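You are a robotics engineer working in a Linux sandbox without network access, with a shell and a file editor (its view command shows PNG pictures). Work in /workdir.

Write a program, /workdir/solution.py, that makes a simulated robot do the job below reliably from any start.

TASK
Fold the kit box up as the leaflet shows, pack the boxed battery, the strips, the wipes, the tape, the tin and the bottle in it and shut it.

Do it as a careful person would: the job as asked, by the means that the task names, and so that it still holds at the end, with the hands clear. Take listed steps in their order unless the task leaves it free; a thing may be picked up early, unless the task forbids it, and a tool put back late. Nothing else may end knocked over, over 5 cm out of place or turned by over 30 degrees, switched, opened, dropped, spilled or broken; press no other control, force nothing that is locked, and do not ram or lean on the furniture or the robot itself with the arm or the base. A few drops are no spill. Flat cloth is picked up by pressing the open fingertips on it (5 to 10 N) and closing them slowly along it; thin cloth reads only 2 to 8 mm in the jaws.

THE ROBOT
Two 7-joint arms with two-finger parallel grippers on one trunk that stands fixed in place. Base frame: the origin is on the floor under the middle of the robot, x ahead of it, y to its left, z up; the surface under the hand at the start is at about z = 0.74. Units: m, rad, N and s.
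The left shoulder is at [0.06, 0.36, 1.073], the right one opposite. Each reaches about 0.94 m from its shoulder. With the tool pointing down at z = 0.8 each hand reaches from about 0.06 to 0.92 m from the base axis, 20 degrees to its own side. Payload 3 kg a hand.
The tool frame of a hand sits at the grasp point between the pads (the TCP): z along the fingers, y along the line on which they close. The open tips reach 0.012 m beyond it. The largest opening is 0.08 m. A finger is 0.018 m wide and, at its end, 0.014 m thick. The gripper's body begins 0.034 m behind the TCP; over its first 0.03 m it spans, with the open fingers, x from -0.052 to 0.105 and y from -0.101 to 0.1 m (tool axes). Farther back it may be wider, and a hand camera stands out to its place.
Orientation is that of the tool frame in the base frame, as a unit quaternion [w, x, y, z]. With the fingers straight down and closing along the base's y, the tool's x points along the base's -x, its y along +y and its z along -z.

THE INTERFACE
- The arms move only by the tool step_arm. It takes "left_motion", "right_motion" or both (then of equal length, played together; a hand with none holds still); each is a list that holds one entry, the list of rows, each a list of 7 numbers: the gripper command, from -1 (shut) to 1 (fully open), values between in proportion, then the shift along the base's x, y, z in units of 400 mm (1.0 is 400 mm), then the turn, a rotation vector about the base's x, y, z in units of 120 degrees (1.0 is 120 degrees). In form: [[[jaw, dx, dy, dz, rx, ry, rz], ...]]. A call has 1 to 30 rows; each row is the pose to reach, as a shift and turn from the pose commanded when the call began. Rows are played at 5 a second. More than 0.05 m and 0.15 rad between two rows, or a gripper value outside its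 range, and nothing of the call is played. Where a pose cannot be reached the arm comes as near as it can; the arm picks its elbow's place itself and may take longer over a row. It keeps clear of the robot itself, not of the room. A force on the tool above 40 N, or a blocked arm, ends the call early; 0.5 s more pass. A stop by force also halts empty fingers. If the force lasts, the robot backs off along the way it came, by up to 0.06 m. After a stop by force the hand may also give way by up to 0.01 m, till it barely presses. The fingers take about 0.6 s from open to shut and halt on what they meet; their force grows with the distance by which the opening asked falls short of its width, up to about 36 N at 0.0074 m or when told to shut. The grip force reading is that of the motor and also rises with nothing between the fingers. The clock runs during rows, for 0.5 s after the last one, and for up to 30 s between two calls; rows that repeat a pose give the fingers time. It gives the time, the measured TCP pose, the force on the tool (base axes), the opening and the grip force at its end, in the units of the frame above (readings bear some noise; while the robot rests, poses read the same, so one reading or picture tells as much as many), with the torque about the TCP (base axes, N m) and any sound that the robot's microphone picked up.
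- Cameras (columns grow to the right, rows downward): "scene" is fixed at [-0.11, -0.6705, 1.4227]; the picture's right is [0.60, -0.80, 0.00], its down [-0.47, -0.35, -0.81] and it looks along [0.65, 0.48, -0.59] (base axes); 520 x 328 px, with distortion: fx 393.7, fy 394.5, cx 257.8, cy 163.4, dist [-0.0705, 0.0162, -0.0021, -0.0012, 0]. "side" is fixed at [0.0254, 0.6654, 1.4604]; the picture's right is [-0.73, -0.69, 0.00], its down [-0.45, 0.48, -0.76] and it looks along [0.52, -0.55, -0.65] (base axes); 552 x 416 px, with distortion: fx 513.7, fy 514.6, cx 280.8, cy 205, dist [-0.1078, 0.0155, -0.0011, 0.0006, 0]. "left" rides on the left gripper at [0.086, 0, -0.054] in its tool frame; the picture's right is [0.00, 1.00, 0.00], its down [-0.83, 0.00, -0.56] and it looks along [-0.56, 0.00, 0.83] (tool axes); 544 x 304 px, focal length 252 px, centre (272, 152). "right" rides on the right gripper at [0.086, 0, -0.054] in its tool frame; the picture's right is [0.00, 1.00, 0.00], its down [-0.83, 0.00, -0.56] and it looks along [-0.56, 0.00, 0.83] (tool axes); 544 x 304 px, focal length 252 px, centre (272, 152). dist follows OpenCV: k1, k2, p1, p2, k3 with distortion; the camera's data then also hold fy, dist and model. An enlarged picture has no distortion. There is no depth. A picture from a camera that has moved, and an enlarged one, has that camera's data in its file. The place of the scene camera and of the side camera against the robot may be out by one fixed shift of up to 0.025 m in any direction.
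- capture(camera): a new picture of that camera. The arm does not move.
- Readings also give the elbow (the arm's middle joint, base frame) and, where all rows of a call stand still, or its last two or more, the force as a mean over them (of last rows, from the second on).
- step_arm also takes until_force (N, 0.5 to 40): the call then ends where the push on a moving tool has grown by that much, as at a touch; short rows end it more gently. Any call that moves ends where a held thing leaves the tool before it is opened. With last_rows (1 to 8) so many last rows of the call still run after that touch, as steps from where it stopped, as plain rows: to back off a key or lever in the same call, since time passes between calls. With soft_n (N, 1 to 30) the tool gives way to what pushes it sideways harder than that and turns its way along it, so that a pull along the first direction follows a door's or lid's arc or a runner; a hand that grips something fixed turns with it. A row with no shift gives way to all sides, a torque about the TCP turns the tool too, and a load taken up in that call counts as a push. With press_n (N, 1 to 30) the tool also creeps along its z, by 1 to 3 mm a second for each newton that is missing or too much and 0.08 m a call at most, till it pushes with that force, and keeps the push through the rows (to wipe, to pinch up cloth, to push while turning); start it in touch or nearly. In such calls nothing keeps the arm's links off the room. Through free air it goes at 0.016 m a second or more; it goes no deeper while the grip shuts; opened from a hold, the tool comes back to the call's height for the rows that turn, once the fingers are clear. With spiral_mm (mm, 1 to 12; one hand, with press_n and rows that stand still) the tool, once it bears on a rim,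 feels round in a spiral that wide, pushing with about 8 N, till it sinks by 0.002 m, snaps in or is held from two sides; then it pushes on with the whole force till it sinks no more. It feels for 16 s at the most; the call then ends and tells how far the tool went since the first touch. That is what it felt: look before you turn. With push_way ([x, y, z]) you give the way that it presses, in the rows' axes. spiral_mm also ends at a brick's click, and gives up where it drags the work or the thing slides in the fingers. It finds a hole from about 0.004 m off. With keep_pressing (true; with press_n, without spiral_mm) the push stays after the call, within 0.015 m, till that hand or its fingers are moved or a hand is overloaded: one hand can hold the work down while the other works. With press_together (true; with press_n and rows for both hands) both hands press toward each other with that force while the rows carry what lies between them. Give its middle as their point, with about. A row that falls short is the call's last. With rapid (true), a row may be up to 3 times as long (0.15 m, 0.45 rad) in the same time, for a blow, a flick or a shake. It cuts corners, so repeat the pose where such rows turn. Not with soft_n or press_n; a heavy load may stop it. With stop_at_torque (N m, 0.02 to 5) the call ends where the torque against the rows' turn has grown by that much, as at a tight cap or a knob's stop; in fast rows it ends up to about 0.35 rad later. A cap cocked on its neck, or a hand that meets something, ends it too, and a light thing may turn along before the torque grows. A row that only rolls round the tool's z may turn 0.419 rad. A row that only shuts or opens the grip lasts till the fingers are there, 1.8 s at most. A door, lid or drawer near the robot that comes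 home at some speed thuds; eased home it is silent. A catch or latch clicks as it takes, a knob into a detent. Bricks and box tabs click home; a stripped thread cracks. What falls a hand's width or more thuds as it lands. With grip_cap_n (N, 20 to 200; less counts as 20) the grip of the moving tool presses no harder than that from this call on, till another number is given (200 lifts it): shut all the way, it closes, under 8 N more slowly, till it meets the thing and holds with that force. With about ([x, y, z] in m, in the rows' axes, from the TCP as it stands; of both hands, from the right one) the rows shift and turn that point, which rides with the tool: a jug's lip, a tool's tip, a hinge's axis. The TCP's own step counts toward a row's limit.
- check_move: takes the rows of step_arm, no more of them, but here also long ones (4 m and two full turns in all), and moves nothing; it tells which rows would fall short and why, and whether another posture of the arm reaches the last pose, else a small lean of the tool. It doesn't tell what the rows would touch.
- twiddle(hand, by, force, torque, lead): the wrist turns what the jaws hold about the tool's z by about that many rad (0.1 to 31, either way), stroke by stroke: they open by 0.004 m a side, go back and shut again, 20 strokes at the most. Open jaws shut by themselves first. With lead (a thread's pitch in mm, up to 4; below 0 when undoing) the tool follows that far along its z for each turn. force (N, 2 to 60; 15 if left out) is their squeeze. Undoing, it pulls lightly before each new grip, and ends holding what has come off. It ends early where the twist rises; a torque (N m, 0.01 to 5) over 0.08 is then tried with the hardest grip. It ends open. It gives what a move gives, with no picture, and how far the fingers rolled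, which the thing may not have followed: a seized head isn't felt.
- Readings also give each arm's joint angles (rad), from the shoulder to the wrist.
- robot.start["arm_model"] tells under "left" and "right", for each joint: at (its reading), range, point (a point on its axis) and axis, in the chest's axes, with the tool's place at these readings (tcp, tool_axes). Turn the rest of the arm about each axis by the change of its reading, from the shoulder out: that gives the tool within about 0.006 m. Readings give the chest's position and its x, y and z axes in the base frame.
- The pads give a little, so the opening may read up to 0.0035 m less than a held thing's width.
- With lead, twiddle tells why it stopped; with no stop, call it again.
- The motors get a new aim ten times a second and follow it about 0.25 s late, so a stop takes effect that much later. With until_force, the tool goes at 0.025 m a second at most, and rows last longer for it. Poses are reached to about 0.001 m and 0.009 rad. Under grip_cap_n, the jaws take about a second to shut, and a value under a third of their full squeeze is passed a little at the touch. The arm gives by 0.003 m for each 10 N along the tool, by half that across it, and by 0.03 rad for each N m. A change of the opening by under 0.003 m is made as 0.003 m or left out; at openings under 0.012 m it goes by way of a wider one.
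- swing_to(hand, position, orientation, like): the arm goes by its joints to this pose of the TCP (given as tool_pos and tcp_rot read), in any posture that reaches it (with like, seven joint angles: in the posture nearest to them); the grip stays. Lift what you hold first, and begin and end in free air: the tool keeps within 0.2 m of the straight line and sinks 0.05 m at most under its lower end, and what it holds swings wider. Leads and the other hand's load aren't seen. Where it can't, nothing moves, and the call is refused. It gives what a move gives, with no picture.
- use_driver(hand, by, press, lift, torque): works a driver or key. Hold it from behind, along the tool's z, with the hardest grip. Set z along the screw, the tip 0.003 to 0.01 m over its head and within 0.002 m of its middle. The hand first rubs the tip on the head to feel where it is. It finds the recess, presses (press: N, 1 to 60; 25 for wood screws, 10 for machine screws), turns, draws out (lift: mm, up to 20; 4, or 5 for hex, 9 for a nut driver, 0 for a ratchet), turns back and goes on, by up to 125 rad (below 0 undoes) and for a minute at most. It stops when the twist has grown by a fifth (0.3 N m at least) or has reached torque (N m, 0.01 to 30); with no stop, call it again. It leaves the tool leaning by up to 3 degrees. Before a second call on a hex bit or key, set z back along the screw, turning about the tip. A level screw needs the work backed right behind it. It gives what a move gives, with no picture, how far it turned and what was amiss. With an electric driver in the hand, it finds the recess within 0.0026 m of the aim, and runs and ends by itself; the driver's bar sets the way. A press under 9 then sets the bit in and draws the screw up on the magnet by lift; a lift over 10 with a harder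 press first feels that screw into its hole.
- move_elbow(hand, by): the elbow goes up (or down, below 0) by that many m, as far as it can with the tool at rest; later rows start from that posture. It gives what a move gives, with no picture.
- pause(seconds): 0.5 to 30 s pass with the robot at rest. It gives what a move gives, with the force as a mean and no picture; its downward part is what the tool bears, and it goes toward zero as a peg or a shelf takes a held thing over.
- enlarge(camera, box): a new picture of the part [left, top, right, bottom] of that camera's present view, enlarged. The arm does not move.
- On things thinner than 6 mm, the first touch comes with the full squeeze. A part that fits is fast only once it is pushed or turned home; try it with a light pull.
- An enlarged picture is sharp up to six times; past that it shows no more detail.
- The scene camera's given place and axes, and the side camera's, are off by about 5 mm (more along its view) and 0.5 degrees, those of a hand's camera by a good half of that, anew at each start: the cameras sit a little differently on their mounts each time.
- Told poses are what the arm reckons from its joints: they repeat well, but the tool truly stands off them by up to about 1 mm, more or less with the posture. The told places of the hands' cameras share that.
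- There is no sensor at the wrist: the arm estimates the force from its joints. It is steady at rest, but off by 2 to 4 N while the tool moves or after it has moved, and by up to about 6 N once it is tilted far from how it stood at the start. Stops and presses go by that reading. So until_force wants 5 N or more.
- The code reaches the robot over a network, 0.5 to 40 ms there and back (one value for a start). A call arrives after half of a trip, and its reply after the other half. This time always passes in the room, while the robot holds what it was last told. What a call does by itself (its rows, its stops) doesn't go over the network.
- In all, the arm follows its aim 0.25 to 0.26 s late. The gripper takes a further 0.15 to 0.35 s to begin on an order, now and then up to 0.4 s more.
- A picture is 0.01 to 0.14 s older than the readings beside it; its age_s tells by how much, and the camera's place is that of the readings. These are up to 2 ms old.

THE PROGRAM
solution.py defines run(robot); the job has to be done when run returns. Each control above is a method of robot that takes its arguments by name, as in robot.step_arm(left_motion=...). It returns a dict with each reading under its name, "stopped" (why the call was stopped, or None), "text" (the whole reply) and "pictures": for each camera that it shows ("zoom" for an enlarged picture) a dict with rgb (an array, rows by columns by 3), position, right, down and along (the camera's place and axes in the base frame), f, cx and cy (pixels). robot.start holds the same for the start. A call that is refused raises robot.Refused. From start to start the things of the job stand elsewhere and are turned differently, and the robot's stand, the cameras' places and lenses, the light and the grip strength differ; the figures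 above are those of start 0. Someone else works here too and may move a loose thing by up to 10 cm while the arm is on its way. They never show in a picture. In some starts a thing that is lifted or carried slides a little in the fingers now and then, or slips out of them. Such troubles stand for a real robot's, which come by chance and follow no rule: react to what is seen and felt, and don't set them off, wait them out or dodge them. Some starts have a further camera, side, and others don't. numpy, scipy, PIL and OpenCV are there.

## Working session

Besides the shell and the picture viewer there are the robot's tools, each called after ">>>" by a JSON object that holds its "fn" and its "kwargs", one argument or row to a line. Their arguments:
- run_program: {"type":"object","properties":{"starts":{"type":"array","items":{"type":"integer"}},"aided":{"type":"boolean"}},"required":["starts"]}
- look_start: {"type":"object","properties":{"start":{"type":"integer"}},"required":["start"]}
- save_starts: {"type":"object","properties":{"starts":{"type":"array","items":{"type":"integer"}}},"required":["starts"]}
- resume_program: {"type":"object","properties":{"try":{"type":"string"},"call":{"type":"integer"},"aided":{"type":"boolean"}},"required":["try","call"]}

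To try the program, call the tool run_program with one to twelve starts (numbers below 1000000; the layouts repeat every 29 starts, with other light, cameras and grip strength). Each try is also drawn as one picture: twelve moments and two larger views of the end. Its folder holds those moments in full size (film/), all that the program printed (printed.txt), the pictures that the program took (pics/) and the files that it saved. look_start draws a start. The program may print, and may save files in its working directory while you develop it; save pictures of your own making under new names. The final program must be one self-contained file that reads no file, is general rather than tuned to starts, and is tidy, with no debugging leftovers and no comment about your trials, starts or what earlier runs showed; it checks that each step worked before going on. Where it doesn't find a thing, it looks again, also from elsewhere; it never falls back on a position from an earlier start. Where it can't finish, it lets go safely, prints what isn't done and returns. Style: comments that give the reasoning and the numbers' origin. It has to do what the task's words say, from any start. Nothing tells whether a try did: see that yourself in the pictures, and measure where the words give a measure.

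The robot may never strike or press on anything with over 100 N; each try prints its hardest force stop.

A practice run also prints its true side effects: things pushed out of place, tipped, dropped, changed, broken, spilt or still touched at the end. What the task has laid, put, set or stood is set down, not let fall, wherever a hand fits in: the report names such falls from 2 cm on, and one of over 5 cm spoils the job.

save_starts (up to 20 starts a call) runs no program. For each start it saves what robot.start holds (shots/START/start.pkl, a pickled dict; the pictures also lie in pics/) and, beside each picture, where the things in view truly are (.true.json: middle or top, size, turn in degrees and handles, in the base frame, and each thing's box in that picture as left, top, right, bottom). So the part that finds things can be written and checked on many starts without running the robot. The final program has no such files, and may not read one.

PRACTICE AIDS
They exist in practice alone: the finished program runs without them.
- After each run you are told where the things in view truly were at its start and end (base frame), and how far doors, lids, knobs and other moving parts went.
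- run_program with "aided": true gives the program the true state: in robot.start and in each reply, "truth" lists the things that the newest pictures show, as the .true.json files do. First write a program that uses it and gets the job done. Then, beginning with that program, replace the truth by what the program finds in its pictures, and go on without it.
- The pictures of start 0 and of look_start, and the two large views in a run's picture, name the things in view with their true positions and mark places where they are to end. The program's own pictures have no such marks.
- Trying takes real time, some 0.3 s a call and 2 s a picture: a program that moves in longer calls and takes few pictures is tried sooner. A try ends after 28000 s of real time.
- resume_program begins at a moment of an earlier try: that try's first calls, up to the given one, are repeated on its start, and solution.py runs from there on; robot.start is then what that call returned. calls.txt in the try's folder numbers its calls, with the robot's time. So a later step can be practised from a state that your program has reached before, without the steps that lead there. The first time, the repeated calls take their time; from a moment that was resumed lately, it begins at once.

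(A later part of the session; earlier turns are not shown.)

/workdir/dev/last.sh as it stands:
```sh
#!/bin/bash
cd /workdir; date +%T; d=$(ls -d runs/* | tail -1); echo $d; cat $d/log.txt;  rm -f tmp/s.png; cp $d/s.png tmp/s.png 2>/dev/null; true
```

```bash
cd /workdir && dev/last.sh | cut -c1-220
```

```text
21:29:11
runs/043_start16
#254 start: t=474 r(2.8,17.9,51.8) F(-1,-1,2) op0 B=590,86,741,-180,0 lid=90.7 back=90.5 flap=97.7 Rwing=97.6 top=84.0 inner=95.2 RBe=90.0 Lwing=95.2 LBe=90.0
#255 moved: t=476 r(0.1,-65.5,60.9) F(-2,-1,2) op0 B=590,143,741,-179,0 lid=85.6 flap=97.5 top=84.0 inner=95.2 front=89.5 Rwing=97.5 Lwing=95.2 back=90.4 Ls=89.3
#256 down 54: t=477 r(-0.1,-65.3,54.3) F(-4,-1,1) op0 B=590,143,741,-179,0 lid=89.6 flap=97.5 top=84.0 inner=95.2 front=89.5 back=89.8 Rwing=97.5 Lwing=95.2 Ls=89.3
#257 down 51: t=478 r(-0.0,-65.5,51.5) F(-2,-1,0) op0 B=590,143,741,-179,0 lid=91.3 flap=97.5 top=84.0 inner=95.2 front=89.5 back=89.8 Rwing=97.5 Lwing=95.2 Ls=89.3
#258 down 49: t=479 r(-0.1,-65.5,50.3) F(-2,-1,1) op0 B=590,143,741,-179,0 lid=92.1 flap=97.5 top=84.0 inner=95.2 front=89.5 back=89.9 Rwing=97.5 Lwing=95.2 Ls=89.4
#259 down 47: t=480 r(-0.0,-65.6,49.6) F(-1,0,3) op0 B=590,143,741,-179,0 lid=92.4 flap=97.5 top=84.0 inner=95.2 front=89.5 back=90.0 Rwing=97.5 Lwing=95.2 Ls=89.5
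#260 down 45: t=480 r(-0.0,-66.1,49.4) F(0,1,7) op0 B=590,143,741,-179,0 lid=91.9 flap=98.1 top=84.0 inner=95.2 front=89.5 back=90.5 Rwing=97.5 Lwing=95.2 Ls=89.5
#261 down 43: t=481 r(-0.0,-66.1,49.4) F(2,1,10) op0 B=590,143,741,-179,0 lid=91.9 flap=98.1 top=83.9 inner=95.2 front=89.5 back=90.5 Rwing=97.5 Lwing=95.2 Ls=89.5
#262 down 41: t=482 r(-0.2,-66.1,49.3) F(3,2,13) op0 B=590,143,741,-179,0 lid=91.9 flap=98.2 top=83.9 inner=95.2 front=89.5 back=90.5 Rwing=97.5 Lwing=95.2 Ls=89.5
#264 pressed: t=485 r(-0.2,-66.3,48.8) F(8,6,24) op0 B=590,143,741,-179,0 lid=91.9 flap=98.6 top=83.9 inner=95.2 front=89.5 back=90.6 Rwing=97.5 Lwing=95.2 Ls=89.5
#265 30 s: t=515 r(-2.2,-67.2,48.6) F(2,2,22) op0 B=592,144,741,-179,0 lid=92.2 flap=103.5 top=83.9 inner=95.2 front=89.5 back=90.5 Rwing=97.5 Lwing=95.1 Ls=89.5
#266 off 52: t=516 r(-2.3,-67.0,49.0) F(-4,-2,7) op0 B=592,144,741,-179,0 lid=92.4 flap=103.0 top=83.9 inner=95.2 front=89.5 back=90.3 Lwing=95.1 Rwing=97.5 Ls=89.5
#267 off 56: t=517 r(-0.7,-65.7,49.2) F(-4,0,3) op0 B=592,143,741,-179,0 lid=93.0 flap=101.3 top=83.9 inner=95.2 front=89.5 back=89.6 Rwing=97.5 Lwing=95.1 Rs=89.5
#268 off 62: t=518 r(-0.5,-65.1,53.9) F(-3,-0,1) op0 B=592,143,741,-179,0 lid=90.5 flap=97.7 top=83.9 inner=95.2 front=89.5 Rwing=97.5 back=89.1 Lwing=95.1 Rs=89.5
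#269 off 75: t=519 r(-0.5,-64.9,66.7) F(-3,-1,-1) op0 B=592,143,741,-179,0 lid=84.3 flap=97.7 top=83.9 inner=95.2 front=89.5 Rwing=97.5 Lwing=95.1 back=88.4 Rs=89.5
#270 off 100: t=520 r(-0.2,-65.3,92.1) F(-1,0,-0) op0 B=592,144,741,-179,0 lid=74.9 flap=97.7 top=83.9 inner=95.2 Rwing=97.5 Lwing=95.1 front=89.5 back=85.5 Rs=89.5
#271 off 150: t=523 r(-0.4,-65.0,142.2) F(-1,-0,-1) op0 B=592,144,742,-179,0 flap=97.7 lid=60.1 Rwing=97.5 Lwing=95.1 top=83.9 inner=95.2 front=89.5 back=81.5 Rs=89.5
#272 end: t=523 B=592,144,742,-179,0 flap=97.7 lid=60.1 Rwing=97.5 Lwing=95.1 top=83.9 inner=95.2 front=89.5 back=81.5 Rs=89.5
```

```bash
cd /workdir && cat dev/core.py
```

```text
import re

import numpy as np
import cv2
from scipy.spatial.transform import Rotation

DEG = np.pi / 180
TIP = np.array([0.0, 0.0, 12.0])


def turn(axis, degrees):
    return Rotation.from_rotvec(np.array(axis, float) * degrees * DEG).as_matrix()


def sin(a):
    return np.sin(a * DEG)


def cos(a):
    return np.cos(a * DEG)


def heading(a):
    return np.array([cos(a), sin(a), 0.0])


def attitude(camera, lean=0.0, toward=0.0):
    """Fingers down, the camera side facing `camera`; the hand's top then leans `toward` (headings, degrees)."""
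    x, z = heading(camera), np.array([0.0, 0.0, -1.0])
    return turn(heading(toward + 90), lean) @ np.column_stack([x, np.cross(z, x), z])


def jaw_for(opening):
    return float(np.clip(opening / 40.0 - 1, -1, 1))


class Frame:
    def __init__(self, x, y, yaw, mirror=False, z=740.0):
        self.origin, self.yaw, self.mirror = np.array([x, y, z], float), yaw, mirror
        self.axes = turn([0, 0, 1], yaw) @ np.diag([-1.0 if mirror else 1.0, 1, 1])
        self.flip = np.diag([1, -1.0 if mirror else 1.0, 1])

    def point(self, p):
        return self.origin + self.axes @ np.array(p, float)

    def local(self, p):
        return self.axes.T @ (np.array(p, float) - self.origin)

    def way(self, d):
        return [float(a) for a in self.axes @ np.array(d, float)]

    def pose(self, p, R, part=TIP):
        """TCP pose that puts the tool's point `part` at p."""
        return self.point(np.array(p, float) - R @ np.array(part, float)), self.axes @ R @ self.flip

    def unpose(self, pose, part=TIP):
        R = self.axes.T @ pose[1] @ self.flip
        return self.local(pose[0]) + R @ np.array(part, float), R


class Arms:
    def __init__(self, robot):
        self.robot, self.last = robot, robot.start
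        self.aim = {h: self.pose(h) for h in ('left', 'right')}
        self.jaw = {h: jaw_for(self.opening(h)) for h in ('left', 'right')}
        self.unsure = set()

    def pose(self, hand):
        w, x, y, z = self.last[hand + '_tcp_rot']
        return np.array(self.last[hand + '_tool_pos']) * 1000, Rotation.from_quat([x, y, z, w]).as_matrix()

    def opening(self, hand):
        return self.last[hand + '_opening'] * 1000

    def force(self, hand):
        return np.array(self.last[hand + '_wrist_force'], float)

    def heard(self, sound):
        return sum(line.count(sound) for line in self.last['text'].splitlines() if line.startswith('heard'))

    def route(self, hand, poses, opening=None, step=40.0, twist=8.0):
        """Rows through the poses, at most `step` mm and `twist` degrees apart."""
        (p0, R0), rows, jaw = self.aim[hand], [], self.jaw[hand] if opening is None else jaw_for(opening)
        for pose in poses:
            p, R = pose[:2]
            jaw = jaw_for(pose[2]) if len(pose) > 2 else jaw
            w = Rotation.from_matrix(R @ R0.T).as_rotvec()
            n = int(max(1, np.ceil(np.linalg.norm(p - p0) / step), np.ceil(np.linalg.norm(w) / DEG / twist)))
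            rows += [(p0 + (p - p0) * k / n, Rotation.from_rotvec(w * k / n).as_matrix() @ R0, jaw) for k in range(1, n + 1)]
            p0, R0 = p, R
        return rows

    def play(self, routes, carrying=False, **options):
        n = max(len(r) for r in routes.values())
        routes = {h: r + [r[-1]] * (n - len(r)) for h, r in routes.items()}
        done = slips = 0
        while done < n:
            end, motions = min(n, done + 30), {}
            for hand, rows in routes.items():
                p0, R0 = self.aim[hand]
                motions[hand] = [[j, *((p - p0) / 400), *(Rotation.from_matrix(R @ R0.T).as_rotvec() / (120 * DEG))]
                                 for p, R, j in rows[done:end]]
                wide = [k for k, row in enumerate(motions[hand]) if np.abs(row[1:]).max() > 0.99]
                end = min([end] + [done + k for k in wide])
            self.last = self.robot.step_arm(**{h + '_motion': [[[float(a) for a in row] for row in m[:end - done]]]
                                               for h, m in motions.items()}, **options)
            for hand, rows in routes.items():
                p, R, self.jaw[hand] = rows[end - 1]
                self.aim[hand] = (p, R)
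                if 'press_n' in options:
                    way = np.array(options.get('push_way', R[:, 2]))
                    self.aim[hand] = (p + way * (way @ (self.pose(hand)[0] - p) - 0.25 * way @ self.force(hand)), R)
                    self.unsure.add(hand)
                if self.last['stopped']:
                    self.aim[hand] = self.pose(hand)
                    self.unsure.add(hand)
            why = self.last['stopped']
            if why and 'left the tool' in why and not carrying and slips < 6:
                row = re.search(r'row (\d+)', why)
                end, slips = done + (int(row.group(1)) - 1 if row else 0), slips + 1
            elif why:
                return False
            done = end
        return True

    def move(self, hand, *poses, opening=None, step=40.0, twist=8.0, free=False, **options):
        ok = self.play({hand: self.route(hand, poses or [self.aim[hand]], opening, step, twist)}, **options)
        if free and ok:
            self.resync(hand)
        return ok

    def resync(self, hand):
        if hand in self.unsure or np.linalg.norm(self.pose(hand)[0] - self.aim[hand][0]) > 1.5:
            self.aim[hand] = self.pose(hand)
            self.unsure.discard(hand)

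    def pause(self, seconds):
        self.last = self.robot.pause(seconds=seconds)
```

```bash
cd /workdir && cat dev/job.py && cat dev/x.py && cat dev/dbg.py && cat dev/mk.sh dev/last.sh
```

```text
class Job:
    def __init__(self, robot):
        self.robot, self.arms = robot, Arms(robot)

    def locate(self):
        self.box = true_frame(self.robot.reply)
        self.F, self.B = ('right', 'left') if self.box.mirror else ('left', 'right')

    def tip(self, hand, part=TIP):
        return self.box.unpose(self.arms.aim[hand], part)

    def lift(self, hand, height=110):
        p, R = self.tip(hand)
        self.arms.move(hand, self.box.pose([p[0], p[1], max(p[2], height)], R), free=True)

    def over(self, hand, p, R, opening=None, height=110, part=TIP):
        """To p from above, by way of the travelling height."""
        q, Q = self.tip(hand)
        at = self.box.pose
        above = np.array(p, float) - R @ (np.array(part) - TIP)
        above[2] = max(height, above[2])
        self.arms.move(hand, at([q[0], q[1], max(q[2], height)], Q), at(above, R) + ((opening,) if opening is not None else ()), free=True)
        self.arms.move(hand, at(p, R, part), step=30, free=True)

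    def touch(self, hand, p, R, part=TIP):
        for _ in range(3):
            through = self.arms.move(hand, self.box.pose(np.array(p) - [0, 0, 3], R, part), step=1.5, until_force=7)
            height = self.box.unpose(self.arms.pose(hand), part)[0][2]
            if through or height < p[2] + 1.5:
                break
        self.arms.aim[hand] = self.box.pose([p[0], p[1], height], R, part)
        return height

    def grab_edge(self, hand, holder, edge, out, R, push=13):
        """Sets the side of the shut fingers against the card's edge."""
        arms, at, o = self.arms, self.box.pose, heading(out)
        part = TIP + np.array([9, 13, 0]) * np.round(R.T @ -o)
        edge, up = np.array([edge[0], edge[1], 0.0]), np.array([0, 0, 1.0])
        self.over(hand, edge - o * 9 + up * 7, R, 0, part=part)
        top = self.touch(hand, edge - o * 9 + up * 3, R, part)
        log('top', top)
        arms.move(hand, at(edge - o * 9 + up * (top + 3), R, part), at(edge + o * 5 + up * (top + 3), R, part), step=8)
        arms.move(hand, *[at(edge + o * 5 + up * (top - d), R, part) for d in (0, 1, 1.6, 2.2)])
        show(self, 'down', hand)
        if arms.force(holder)[2] < 12:
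            self.bear(holder)
        arms.move(hand, at(edge - o * 0.5 + up * (top - 2.2), R, part), step=2)
        show(self, 'met', hand)
        ok = arms.play({hand: arms.route(hand, [arms.aim[hand]] * 7)}, press_n=push, push_way=self.box.way(-o))
        show(self, 'preload', hand, holder)
        assert ok
        return part

    def hold(self, hand, u, v, R, opening=0, push=25, top=3):
        low = max((R @ [a, b, 0])[2] for a in (-9, 9) for b in (-opening / 2 - 13, opening / 2 + 13))
        self.over(hand, [u, v, top + low + 5], R, opening)
        self.touch(hand, [u, v, top + low], R)
        self.bear(hand, push)

    def fold_flat(self, hand, holder, hinge, out, length, R, angle, hold=6, push=13, aside=(0, 0, 0)):
        """hinge: point on the crease; out: heading from the crease to the free edge."""
        arms, at, o, up = self.arms, self.box.pose, heading(out), np.array([0, 0, 1.0])
        hinge = np.array([hinge[0], hinge[1], 0.0])
        way = self.box.way(-o)
        part = self.grab_edge(hand, holder, hinge + aside + o * length, out, R, push)
        p = self.tip(hand, part)[0]
        arc = [at(p + up * length * sin(a) - o * length * (1 - cos(a)), R, part) for a in list(np.arange(1, 10, 1.25)) + list(np.arange(10, 33, 2)) + [32] * 4]
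        arms.play({hand: arms.route(hand, arc)}, press_n=push, push_way=way)
        show(self, 'lifted', hand)
        q = self.box.unpose(arms.pose(hand), part)[0]
        shift = (q - hinge) @ o - length * cos(32)
        assert abs(shift) < 8
        hinge += o * shift
        show(self, f'shift {hinge}')
        arms.move(hand, at(q + o * 3 + up * 8, R, part), at(hinge + aside + o * (length + 6) + up * (q[2] + 8), R, part),
                  at(hinge + o * (length + 6) + up * (q[2] + 8), R, part), step=15, free=True)
        arms.move(hand, at(hinge + o * (length + 2) + up * 2.2, R, part), step=15)
        show(self, 'again', hand)
        p = self.tip(hand, part)[0]
        arc = [at(p + up * length * (sin(a) - sin(14)) - o * length * (cos(14) - cos(a)), R, part) for a in [14] * 5 + list(range(16, 61, 4))]
        arms.play({hand: arms.route(hand, arc)}, press_n=8, push_way=way)
        show(self, '60', hand)
        r = length - 12
        arc = [at(hinge + o * (length * cos(a) + 1.5) + up * (length * sin(a) - 11.5), R, part) for a in (68, 76, 84)]
        arc += [at(hinge + o * (r * cos(a) + 1.5 * sin(a)) + up * (1.5 + r * sin(a) - 1.5 * cos(a)), R, part) for a in np.linspace(92, angle, int((angle - 92) / 8) + 1)]
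        assert arms.move(hand, *arc)
        show(self, 'folded', hand)
        arms.pause(hold)
        arms.move(hand, *arc[-2:2:-2], at(hinge + o * 20 + up * r, R, part), free=True)
        show(self, 'released', hand)


    def drag(self, hand, goal):
        arms, R, spot = self.arms, attitude(0), [0, 45, 3]
        self.hold(hand, 0, 45, R, opening=80, push=9)
        z = self.tip(hand)[0][2]
        arms.play({hand: arms.route(hand, [goal.pose([0, 45, z], R)] * 2, step=10, twist=3)}, press_n=9, push_way=[0, 0, -1])
        show(self, 'dragged', hand)
        self.box = goal
        self.lift(hand, 30)

    def fold_ear(self, hand, su, sv, angle=150, hold=6):
        arms, at = self.arms, self.box.pose
        tilt = turn([0, 1, 0], su * 4)
        foot = np.array([su * 106.5, sv * 85.7, 1.5])

        def grip(a, h=31):
            spin = turn([0, 0, 1], su * sv * a)
            return at(foot + tilt @ (spin @ [0, sv * 38, 0] + [0, 0, h]), tilt @ spin @ attitude(-90 * su * sv))
        p, R = self.box.unpose(grip(0))
        self.over(hand, p, R, 40, height=75)
        arms.move(hand, opening=0, grip_cap_n=20)
        show(self, 'pinched', hand)
        arms.move(hand, *[grip(a) for a in np.linspace(0, angle, 20)[1:]])
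        show(self, 'ear', hand)
        arms.pause(hold)
        arms.move(hand, *[grip(a) for a in np.linspace(angle, 90, 9)[1:]])
        arms.move(hand, opening=30)
        arms.move(hand, grip(90, 80), free=True)
        show(self, 'ear released', hand)



    def bear(self, hand, push=25):
        self.arms.play({hand: self.arms.route(hand, [self.arms.aim[hand]] * 3)}, press_n=push, keep_pressing=True, push_way=[0, 0, -1])

    def raise_front(self, hand, holder):
        arms, at, R = self.arms, self.box.pose, attitude(0)
        way = self.box.way([0, 1, 0])
        part = self.grab_edge(hand, holder, [0, -194.5], -90, R, 11)
        p = self.tip(hand, part)[0]
        arc = lambda h: at(p + [0, h * h / 190, h], R, part)
        arms.play({hand: arms.route(hand, [arc(h) for h in [1, 2, 3, 4, 6, 8] + list(range(10, 62, 3)) + [61] * 14])}, press_n=11, push_way=way)
        show(self, 'lifted', hand)
        q = self.box.unpose(arms.pose(hand), part)[0]
        p[1] = q[1] - 61 * 61 / 190
        arms.move(hand, *[arc(h) for h in (55, 48, 41, 34, 27)], at([0, -200, 24], R, part))
        show(self, 'eased', hand)
        arms.move(hand, at([0, -204, 24], R, part), at([0, -204, 4], R, part), step=10, free=True)
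        show(self, 'again', hand)

    def roll(self, hand, holder):
        arms, at, R = self.arms, self.box.pose, attitude(0)
        part = TIP + [0, -13, 0]
        way = self.box.way([0, 1, 0])
        arms.move(hand, at([0, -200, 13], R, part), at([0, -194, 13], R, part), step=4)
        arms.play({hand: arms.route(hand, [arms.aim[hand]] * 5)}, press_n=7, push_way=way)
        show(self, 'engaged', hand)
        p = self.tip(hand, part)[0]
        arms.play({hand: arms.route(hand, [at(p + [0, h * h / 130 + h * 0.3, h], R, part) for h in range(3, 53, 3)])}, press_n=7, push_way=way)
        show(self, 'up', hand)

        def state(front, top, inner, r, opening, lean):
            way = lambda a: np.array([0, -cos(a), sin(a)])
            slope = front + top + inner
            p = np.array([0, -89, 1.5]) + 50 * way(front) + 7 * way(front + top) + r * way(slope) + 1.5 * way(slope - 90)
            return at(p, attitude(0, lean, 90), TIP - [0, opening / 2 + 13, 0]) + (opening,)
        for s in ((48, 12, 11, 38, 0, 0), (66, 10, 9, 38, 0, 0), (83, 8, 7, 38, 0, 0), (91, 11, 9, 37, 25, 0), (92, 25, 13, 36, 50, 0), (91, 45, 13, 35, 50, 8),
                  (88, 58, 13, 34, 50, 15), (88, 72, 13, 34, 50, 25), (89, 78, 23, 34, 50, 33), (89, 78, 41, 34, 50, 42), (89, 80, 53, 34, 50, 45)):
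            assert arms.move(hand, state(*s), step=5, twist=3)
            show(self, f'roll {s}', hand)
        for inner, outer, w, lean in ((-64, -114, 37, 28), (-61, -106, 33, 12), (-60, -94, 29, 0), (-61, -92, 22, 0), (-63, -91, 17, 0)):
            assert arms.move(hand, at([0, inner, w], attitude(0, lean, 90), TIP - [0, (inner - outer) / 2, 0]) + (inner - outer,), step=3, twist=3)
            show(self, f'roll {inner}', hand)

    def latch(self, hand, holder):
        arms, at, R = self.arms, self.box.pose, attitude(0)
        down = dict(press_n=30, push_way=[0, 0, -1])
        self.lift(holder)
        arms.move(hand, at([0, -81, 17], R) + (20,), step=4)
        clicks = 0
        for rock in (2, 2.5, 3, 3):
            arms.move(hand, at([0, -85.7, 11], R), step=2, free=True)
            arms.move(hand, *[at([0, -85.7, 11], R)] * 3, opening=8.3, grip_cap_n=200)
            show(self, 'squeezed', hand)
            arms.move(hand, at([0, -85.7, -1], R), step=1.5)
            show(self, 'down', hand)
            arms.play({hand: arms.route(hand, [at([0, -85.7, -1], attitude(0, rock * a, 90)) for a in (1, 1, -1, -1) * 3 + (0, 0)])}, **down)
            clicks += arms.heard('click')
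            show(self, 'rocked', hand)
            arms.play({hand: arms.route(hand, [arms.aim[hand]] * 8, 12)}, **down)
            clicks += arms.heard('click')
            show(self, 'eased', hand)
            if clicks >= 2:
                break
        arms.move(hand, opening=70)
        self.lift(hand)
        show(self, 'away', hand)
        assert clicks >= 2

    def hold_front(self, hand):
        self.over(hand, [0, -85.7, 30], attitude(0), 40)
        self.arms.move(hand, *[self.arms.aim[hand]] * 4, opening=0, grip_cap_n=20)

    def raise_lid(self, hand):
        arms, at = self.arms, self.box.pose
        pivot = np.array([0, 89, 1.5])

        def grip(a):
            spin = turn([1, 0, 0], a)
            return at(pivot + spin @ [0, 218 - 3, 20], turn([1, 0, 0], 4 + a) @ attitude(0))
        self.over(hand, *self.box.unpose(grip(0)), 40)
        arms.move(hand, *[grip(0)] * 4, opening=0, grip_cap_n=20)
        show(self, 'pinched', hand)
        arms.move(hand, *[grip(a) for a in range(3, 40, 3)])
        show(self, 'raised', hand)
        arms.pause(4)
        arms.move(hand, *[grip(a) for a in range(36, 20, -3)])
        show(self, 'eased', hand)
        arms.move(hand, opening=50)
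        show(self, 'open', hand)
        p, R = self.tip(hand)
        arms.move(hand, at(p - R[:, 2] * 45, R))
        show(self, 'clear', hand)

    def lid_pose(self, back, lid, r=152, lean=0):
        R, part = attitude(90, lean, 90), TIP - [9, 0, 0]
        way = lambda a: np.array([0, cos(a), sin(a)])
        hinge, slope = np.array([0, 89, 1.5]) + 50 * way(back), back + lid
        if slope < 90:
            return self.box.pose(hinge + 168 * way(slope) + [0, 1.5, -12], R, part)
        return self.box.pose(hinge + r * way(slope) + 1.5 * way(slope - 90), R, part)
def body(j):
    F,B=j.F,j.B; arms=j.arms; PREC[0]=1
    j.locate(); at=j.box.pose
    R=attitude(90)
    show(j,'start',B)
    p,_=j.tip(B)
    arms.move(B,at([0,p[1],56],R),at([0,-65,60],R),step=15); show(j,'moved',B)
    for h in (54,51,49,47,45,43,41):
        ok=arms.move(B,at([0,-65,h],R),step=1.5); show(j,f'down {h}',B)
        if not ok or arms.force(B)[2]>18: break
    snap(j,[0,0,40],'scene',200)
    arms.play({B:arms.route(B,[arms.aim[B]]*10)},press_n=25); show(j,'pressed',B)
    arms.pause(30); show(j,'30 s',B)
    for h in (52,56,62,75,100,150):
        arms.move(B,at([0,-65,h],R),step=5); show(j,f'off {h}',B)
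    snap(j,[0,0,40],'scene',200); show(j,'end')
def run(robot): harness(robot,Job,body,('042_start16',254))
import pickle, copy, time
from PIL import Image
def log(*a):
    with open('log.txt','a') as f: print(*a,file=f)
SH={'lid flap':'flap','right lid wing':'Rwing','left lid wing':'Lwing','lid':'lid','left front ear':'LFe','right front ear':'RFe','left back ear':'LBe','right back ear':'RBe','back wall':'back','left side':'Ls','right side':'Rs','front wall':'front','wall top':'top','inner wall':'inner'}
def things(r):
    t=r.get('truth') or []
    return t['things'] if isinstance(t,dict) else t
def tr(r):
    o={}
    for x in things(r):
        n=x['name']
        if n=='kit box': o['box']=(x['centre'],x['yaw'],x['tilt'])
        elif 'now' in x: o[SH[n[8:]]]=x['now']
    return o
class Spy:
    """counts calls, keeps the newest reply and the program state before each call"""
    def __init__(s,robot,n0=0,states=None):
        s._r=robot; s.n=n0; s.start=robot.start; s.Refused=robot.Refused; s.reply=robot.start; s.states=states or {}; s.job=None
    def mark(s):
        if s.job is not None:
            a=s.job.arms
            s.states[s.n]=copy.deepcopy(dict(aim=a.aim,jaw=a.jaw,unsure=a.unsure,job={k:(('Frame',v.__dict__) if isinstance(v,Frame) else v) for k,v in s.job.__dict__.items() if k not in('arms','robot','eyes')}))
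    def __getattr__(s,name):
        f=getattr(s._r,name)
        def call(**kw):
            s.mark(); r=f(**kw); s.n+=1; s.reply=r
            if r.get('stopped'): log(f'   #{s.n} STOP','touch' if 'as much as was asked' in r['stopped'] else r['stopped'][:160])
            for l in r.get('text','').split('\n'):
                if any(w in l.lower() for w in('sound','heard','short','click','thud')): log(f'   #{s.n} {l[:200]}')
                if 'out of reach' in l and STRICT[0] and name!='check_move': raise AssertionError(l)
            return r
        return call
    def dump(s):
        s.mark(); pickle.dump(s.states,open('states.pkl','wb'))
def show(job,tag,*hands,keys=None):
    a=job.arms; spy=a.robot; t=tr(spy.reply); s=f"#{spy.n} {tag}: t={a.last['clock']:.0f} "
    for h in hands:
        p,R=job.box.unpose(a.pose(h)); F=job.box.axes.T@a.force(h)
        s+=f"{h[0]}({p[0]:.1f},{p[1]:.1f},{p[2]:.1f}) F({F[0]:.0f},{F[1]:.0f},{F[2]:.0f}) op{a.opening(h):.0f} "
    bx=t.pop('box',None)
    s+=(f"B={bx[0][0]*1000:.0f},{bx[0][1]*1000:.0f},{bx[0][2]*1000:.0f},{bx[1]:.0f},{bx[2]} " if bx else '')+' '.join(f'{k}={v:.{PREC[0]}f}' for k,v in t.items() if abs(v)>1.5)
    log(s)
def dproj(c,P):
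    d=np.array(P)/1000-c['position']; z=d@c['along']
    return c['cx']+c['f']*(d@c['right'])/z, c['cy']+c['f']*(d@c['down'])/z
SNAPS=[]; STRICT=[1]; PREC=[0]
def snap(job,P,cam='scene',w=200,tag=''):
    spy=job.arms.robot
    if not hasattr(job,'cams'): job.cams={}
    if cam not in job.cams or cam in('left','right'):
        c=spy.capture(camera=cam)['pictures'][cam]; job.cams[cam]={k:v for k,v in c.items() if k!='rgb'}; job.cams[cam]['shape']=np.array(c['rgb']).shape
    c=job.cams[cam]; P=job.box.point(P); u,v=dproj(c,P); k=c['f']*w/1000/np.linalg.norm(P/1000-c['position']); H,W=c['shape'][:2]
    r=spy.enlarge(camera=cam,box=[int(max(0,u-k)),int(max(0,v-k*.62)),int(min(W,u+k)),int(min(H,v+k*.62))])
    im=cv2.resize(np.array(r['pictures']['zoom']['rgb'],np.uint8),(480,300),interpolation=cv2.INTER_AREA)
    cv2.putText(im,f'#{spy.n} {tag}',(4,16),0,0.55,(255,255,0),1,cv2.LINE_AA); SNAPS.append(im); return r
def sheet(ims,name,cols=3):
    ims=list(ims)
    if not ims: return
    while len(ims)%cols and len(ims)>cols: ims.append(ims[0]*0)
    Image.fromarray(np.vstack([np.hstack(ims[i:i+cols]) for i in range(0,len(ims),cols)])).save(name)
def true_frame(r):
    """box pose from the truth, yaw refined with the pivots of parts hinged on the floor"""
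    T={x['name']:x for x in things(r)}; b=T['kit box']; c=np.array(b['centre'][:2])*1000; yaw=b['yaw']
    P={'left side':(-106.5,0),'right side':(106.5,0),'front wall':(0,-89),'back wall':(0,89)}
    num=0; den=1/0.29**2
    for n,q in P.items():
        x=T.get('kit box '+n)
        if x:
            d=np.array(x['pivot'][:2])*1000-c; e=(np.degrees(np.arctan2(d[1],d[0])-np.arctan2(q[1],q[0]))-yaw+180)%360-180
            w=(np.hypot(*q)*np.pi/180/0.41)**2; num+=w*e; den+=w
    yaw+=num/den
    return Frame(c[0],c[1],yaw,mirror=abs((yaw+180)%360-180)<90)
def thaw(v):
    if isinstance(v,tuple) and len(v)==2 and isinstance(v[0],str) and v[0]=='Frame':
        f=Frame(0,0,0); f.__dict__.update(v[1]); return f
    return v
def harness(robot,make,body,resume=None):
    n0,states=0,None
    if resume:
        states={k:v for k,v in pickle.load(open(f'/workdir/runs/{resume[0]}/states.pkl','rb')).items() if k<=resume[1]}; n0=resume[1]
    spy=Spy(robot,n0,states); job=make(spy)
    if resume:
        st=copy.deepcopy(states[n0]); a=job.arms; a.aim,a.jaw,a.unsure=st['aim'],st['jaw'],st['unsure']; job.__dict__.update({k:thaw(v) for k,v in st['job'].items()})
        if 'left_tool_pos' not in robot.start: pass
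    spy.job=job
    try: body(job)
    finally:
        sheet(SNAPS,'s.png'); spy.dump()
#!/bin/bash
# usage: mk.sh files... ; builds solution.py
cd /workdir; cat dev/core.py dev/dbg.py "$@" > solution.py; python3 -c "import ast;ast.parse(open('solution.py').read())"; date +%T
#!/bin/bash
cd /workdir; date +%T; d=$(ls -d runs/* | tail -1); echo $d; cat $d/log.txt;  rm -f tmp/s.png; cp $d/s.png tmp/s.png 2>/dev/null; true
```

```bash
cd /workdir && ls; ls runs | tail -8; ls tmp | head -80; cat runs/043_start16/log.txt; ls runs/043_start16; cat shots/16/*.true.json | head -c 6000; ls shots/16 shots/16/pics
```

```text
dev
pics
runs
shots
solution.py
start0
tmp
036_start16
037_start16
038_start16
039_start16
040_start16
041_start16
042_start16
043_start16
l.png
lfull.png
m1.png
o.png
s.png
t.png
#254 start: t=474 r(2.8,17.9,51.8) F(-1,-1,2) op0 B=590,86,741,-180,0 lid=90.7 back=90.5 flap=97.7 Rwing=97.6 top=84.0 inner=95.2 RBe=90.0 Lwing=95.2 LBe=90.0
#255 moved: t=476 r(0.1,-65.5,60.9) F(-2,-1,2) op0 B=590,143,741,-179,0 lid=85.6 flap=97.5 top=84.0 inner=95.2 front=89.5 Rwing=97.5 Lwing=95.2 back=90.4 Ls=89.3
#256 down 54: t=477 r(-0.1,-65.3,54.3) F(-4,-1,1) op0 B=590,143,741,-179,0 lid=89.6 flap=97.5 top=84.0 inner=95.2 front=89.5 back=89.8 Rwing=97.5 Lwing=95.2 Ls=89.3
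#257 down 51: t=478 r(-0.0,-65.5,51.5) F(-2,-1,0) op0 B=590,143,741,-179,0 lid=91.3 flap=97.5 top=84.0 inner=95.2 front=89.5 back=89.8 Rwing=97.5 Lwing=95.2 Ls=89.3
#258 down 49: t=479 r(-0.1,-65.5,50.3) F(-2,-1,1) op0 B=590,143,741,-179,0 lid=92.1 flap=97.5 top=84.0 inner=95.2 front=89.5 back=89.9 Rwing=97.5 Lwing=95.2 Ls=89.4
#259 down 47: t=480 r(-0.0,-65.6,49.6) F(-1,0,3) op0 B=590,143,741,-179,0 lid=92.4 flap=97.5 top=84.0 inner=95.2 front=89.5 back=90.0 Rwing=97.5 Lwing=95.2 Ls=89.5
#260 down 45: t=480 r(-0.0,-66.1,49.4) F(0,1,7) op0 B=590,143,741,-179,0 lid=91.9 flap=98.1 top=84.0 inner=95.2 front=89.5 back=90.5 Rwing=97.5 Lwing=95.2 Ls=89.5
#261 down 43: t=481 r(-0.0,-66.1,49.4) F(2,1,10) op0 B=590,143,741,-179,0 lid=91.9 flap=98.1 top=83.9 inner=95.2 front=89.5 back=90.5 Rwing=97.5 Lwing=95.2 Ls=89.5
#262 down 41: t=482 r(-0.2,-66.1,49.3) F(3,2,13) op0 B=590,143,741,-179,0 lid=91.9 flap=98.2 top=83.9 inner=95.2 front=89.5 back=90.5 Rwing=97.5 Lwing=95.2 Ls=89.5
#264 pressed: t=485 r(-0.2,-66.3,48.8) F(8,6,24) op0 B=590,143,741,-179,0 lid=91.9 flap=98.6 top=83.9 inner=95.2 front=89.5 back=90.6 Rwing=97.5 Lwing=95.2 Ls=89.5
#265 30 s: t=515 r(-2.2,-67.2,48.6) F(2,2,22) op0 B=592,144,741,-179,0 lid=92.2 flap=103.5 top=83.9 inner=95.2 front=89.5 back=90.5 Rwing=97.5 Lwing=95.1 Ls=89.5
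#266 off 52: t=516 r(-2.3,-67.0,49.0) F(-4,-2,7) op0 B=592,144,741,-179,0 lid=92.4 flap=103.0 top=83.9 inner=95.2 front=89.5 back=90.3 Lwing=95.1 Rwing=97.5 Ls=89.5
#267 off 56: t=517 r(-0.7,-65.7,49.2) F(-4,0,3) op0 B=592,143,741,-179,0 lid=93.0 flap=101.3 top=83.9 inner=95.2 front=89.5 back=89.6 Rwing=97.5 Lwing=95.1 Rs=89.5
#268 off 62: t=518 r(-0.5,-65.1,53.9) F(-3,-0,1) op0 B=592,143,741,-179,0 lid=90.5 flap=97.7 top=83.9 inner=95.2 front=89.5 Rwing=97.5 back=89.1 Lwing=95.1 Rs=89.5
#269 off 75: t=519 r(-0.5,-64.9,66.7) F(-3,-1,-1) op0 B=592,143,741,-179,0 lid=84.3 flap=97.7 top=83.9 inner=95.2 front=89.5 Rwing=97.5 Lwing=95.1 back=88.4 Rs=89.5
#270 off 100: t=520 r(-0.2,-65.3,92.1) F(-1,0,-0) op0 B=592,144,741,-179,0 lid=74.9 flap=97.7 top=83.9 inner=95.2 Rwing=97.5 Lwing=95.1 front=89.5 back=85.5 Rs=89.5
#271 off 150: t=523 r(-0.4,-65.0,142.2) F(-1,-0,-1) op0 B=592,144,742,-179,0 flap=97.7 lid=60.1 Rwing=97.5 Lwing=95.1 top=83.9 inner=95.2 front=89.5 back=81.5 Rs=89.5
#272 end: t=523 B=592,144,742,-179,0 flap=97.7 lid=60.1 Rwing=97.5 Lwing=95.1 top=83.9 inner=95.2 front=89.5 back=81.5 Rs=89.5
calls.txt
film
film.png
log.txt
pics
printed.txt
s.png
solution.py
states.pkl
shots/16:
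pics
start.pkl

shots/16/pics:
000_left.json
000_left.png
000_left.true.json
000_right.json
000_right.png
000_right.true.json
000_scene.json
000_scene.png
000_scene.true.json
000_side.json
000_side.png
000_side.true.jsoncat: 'shots/16/*.true.json': No such file or directory
```

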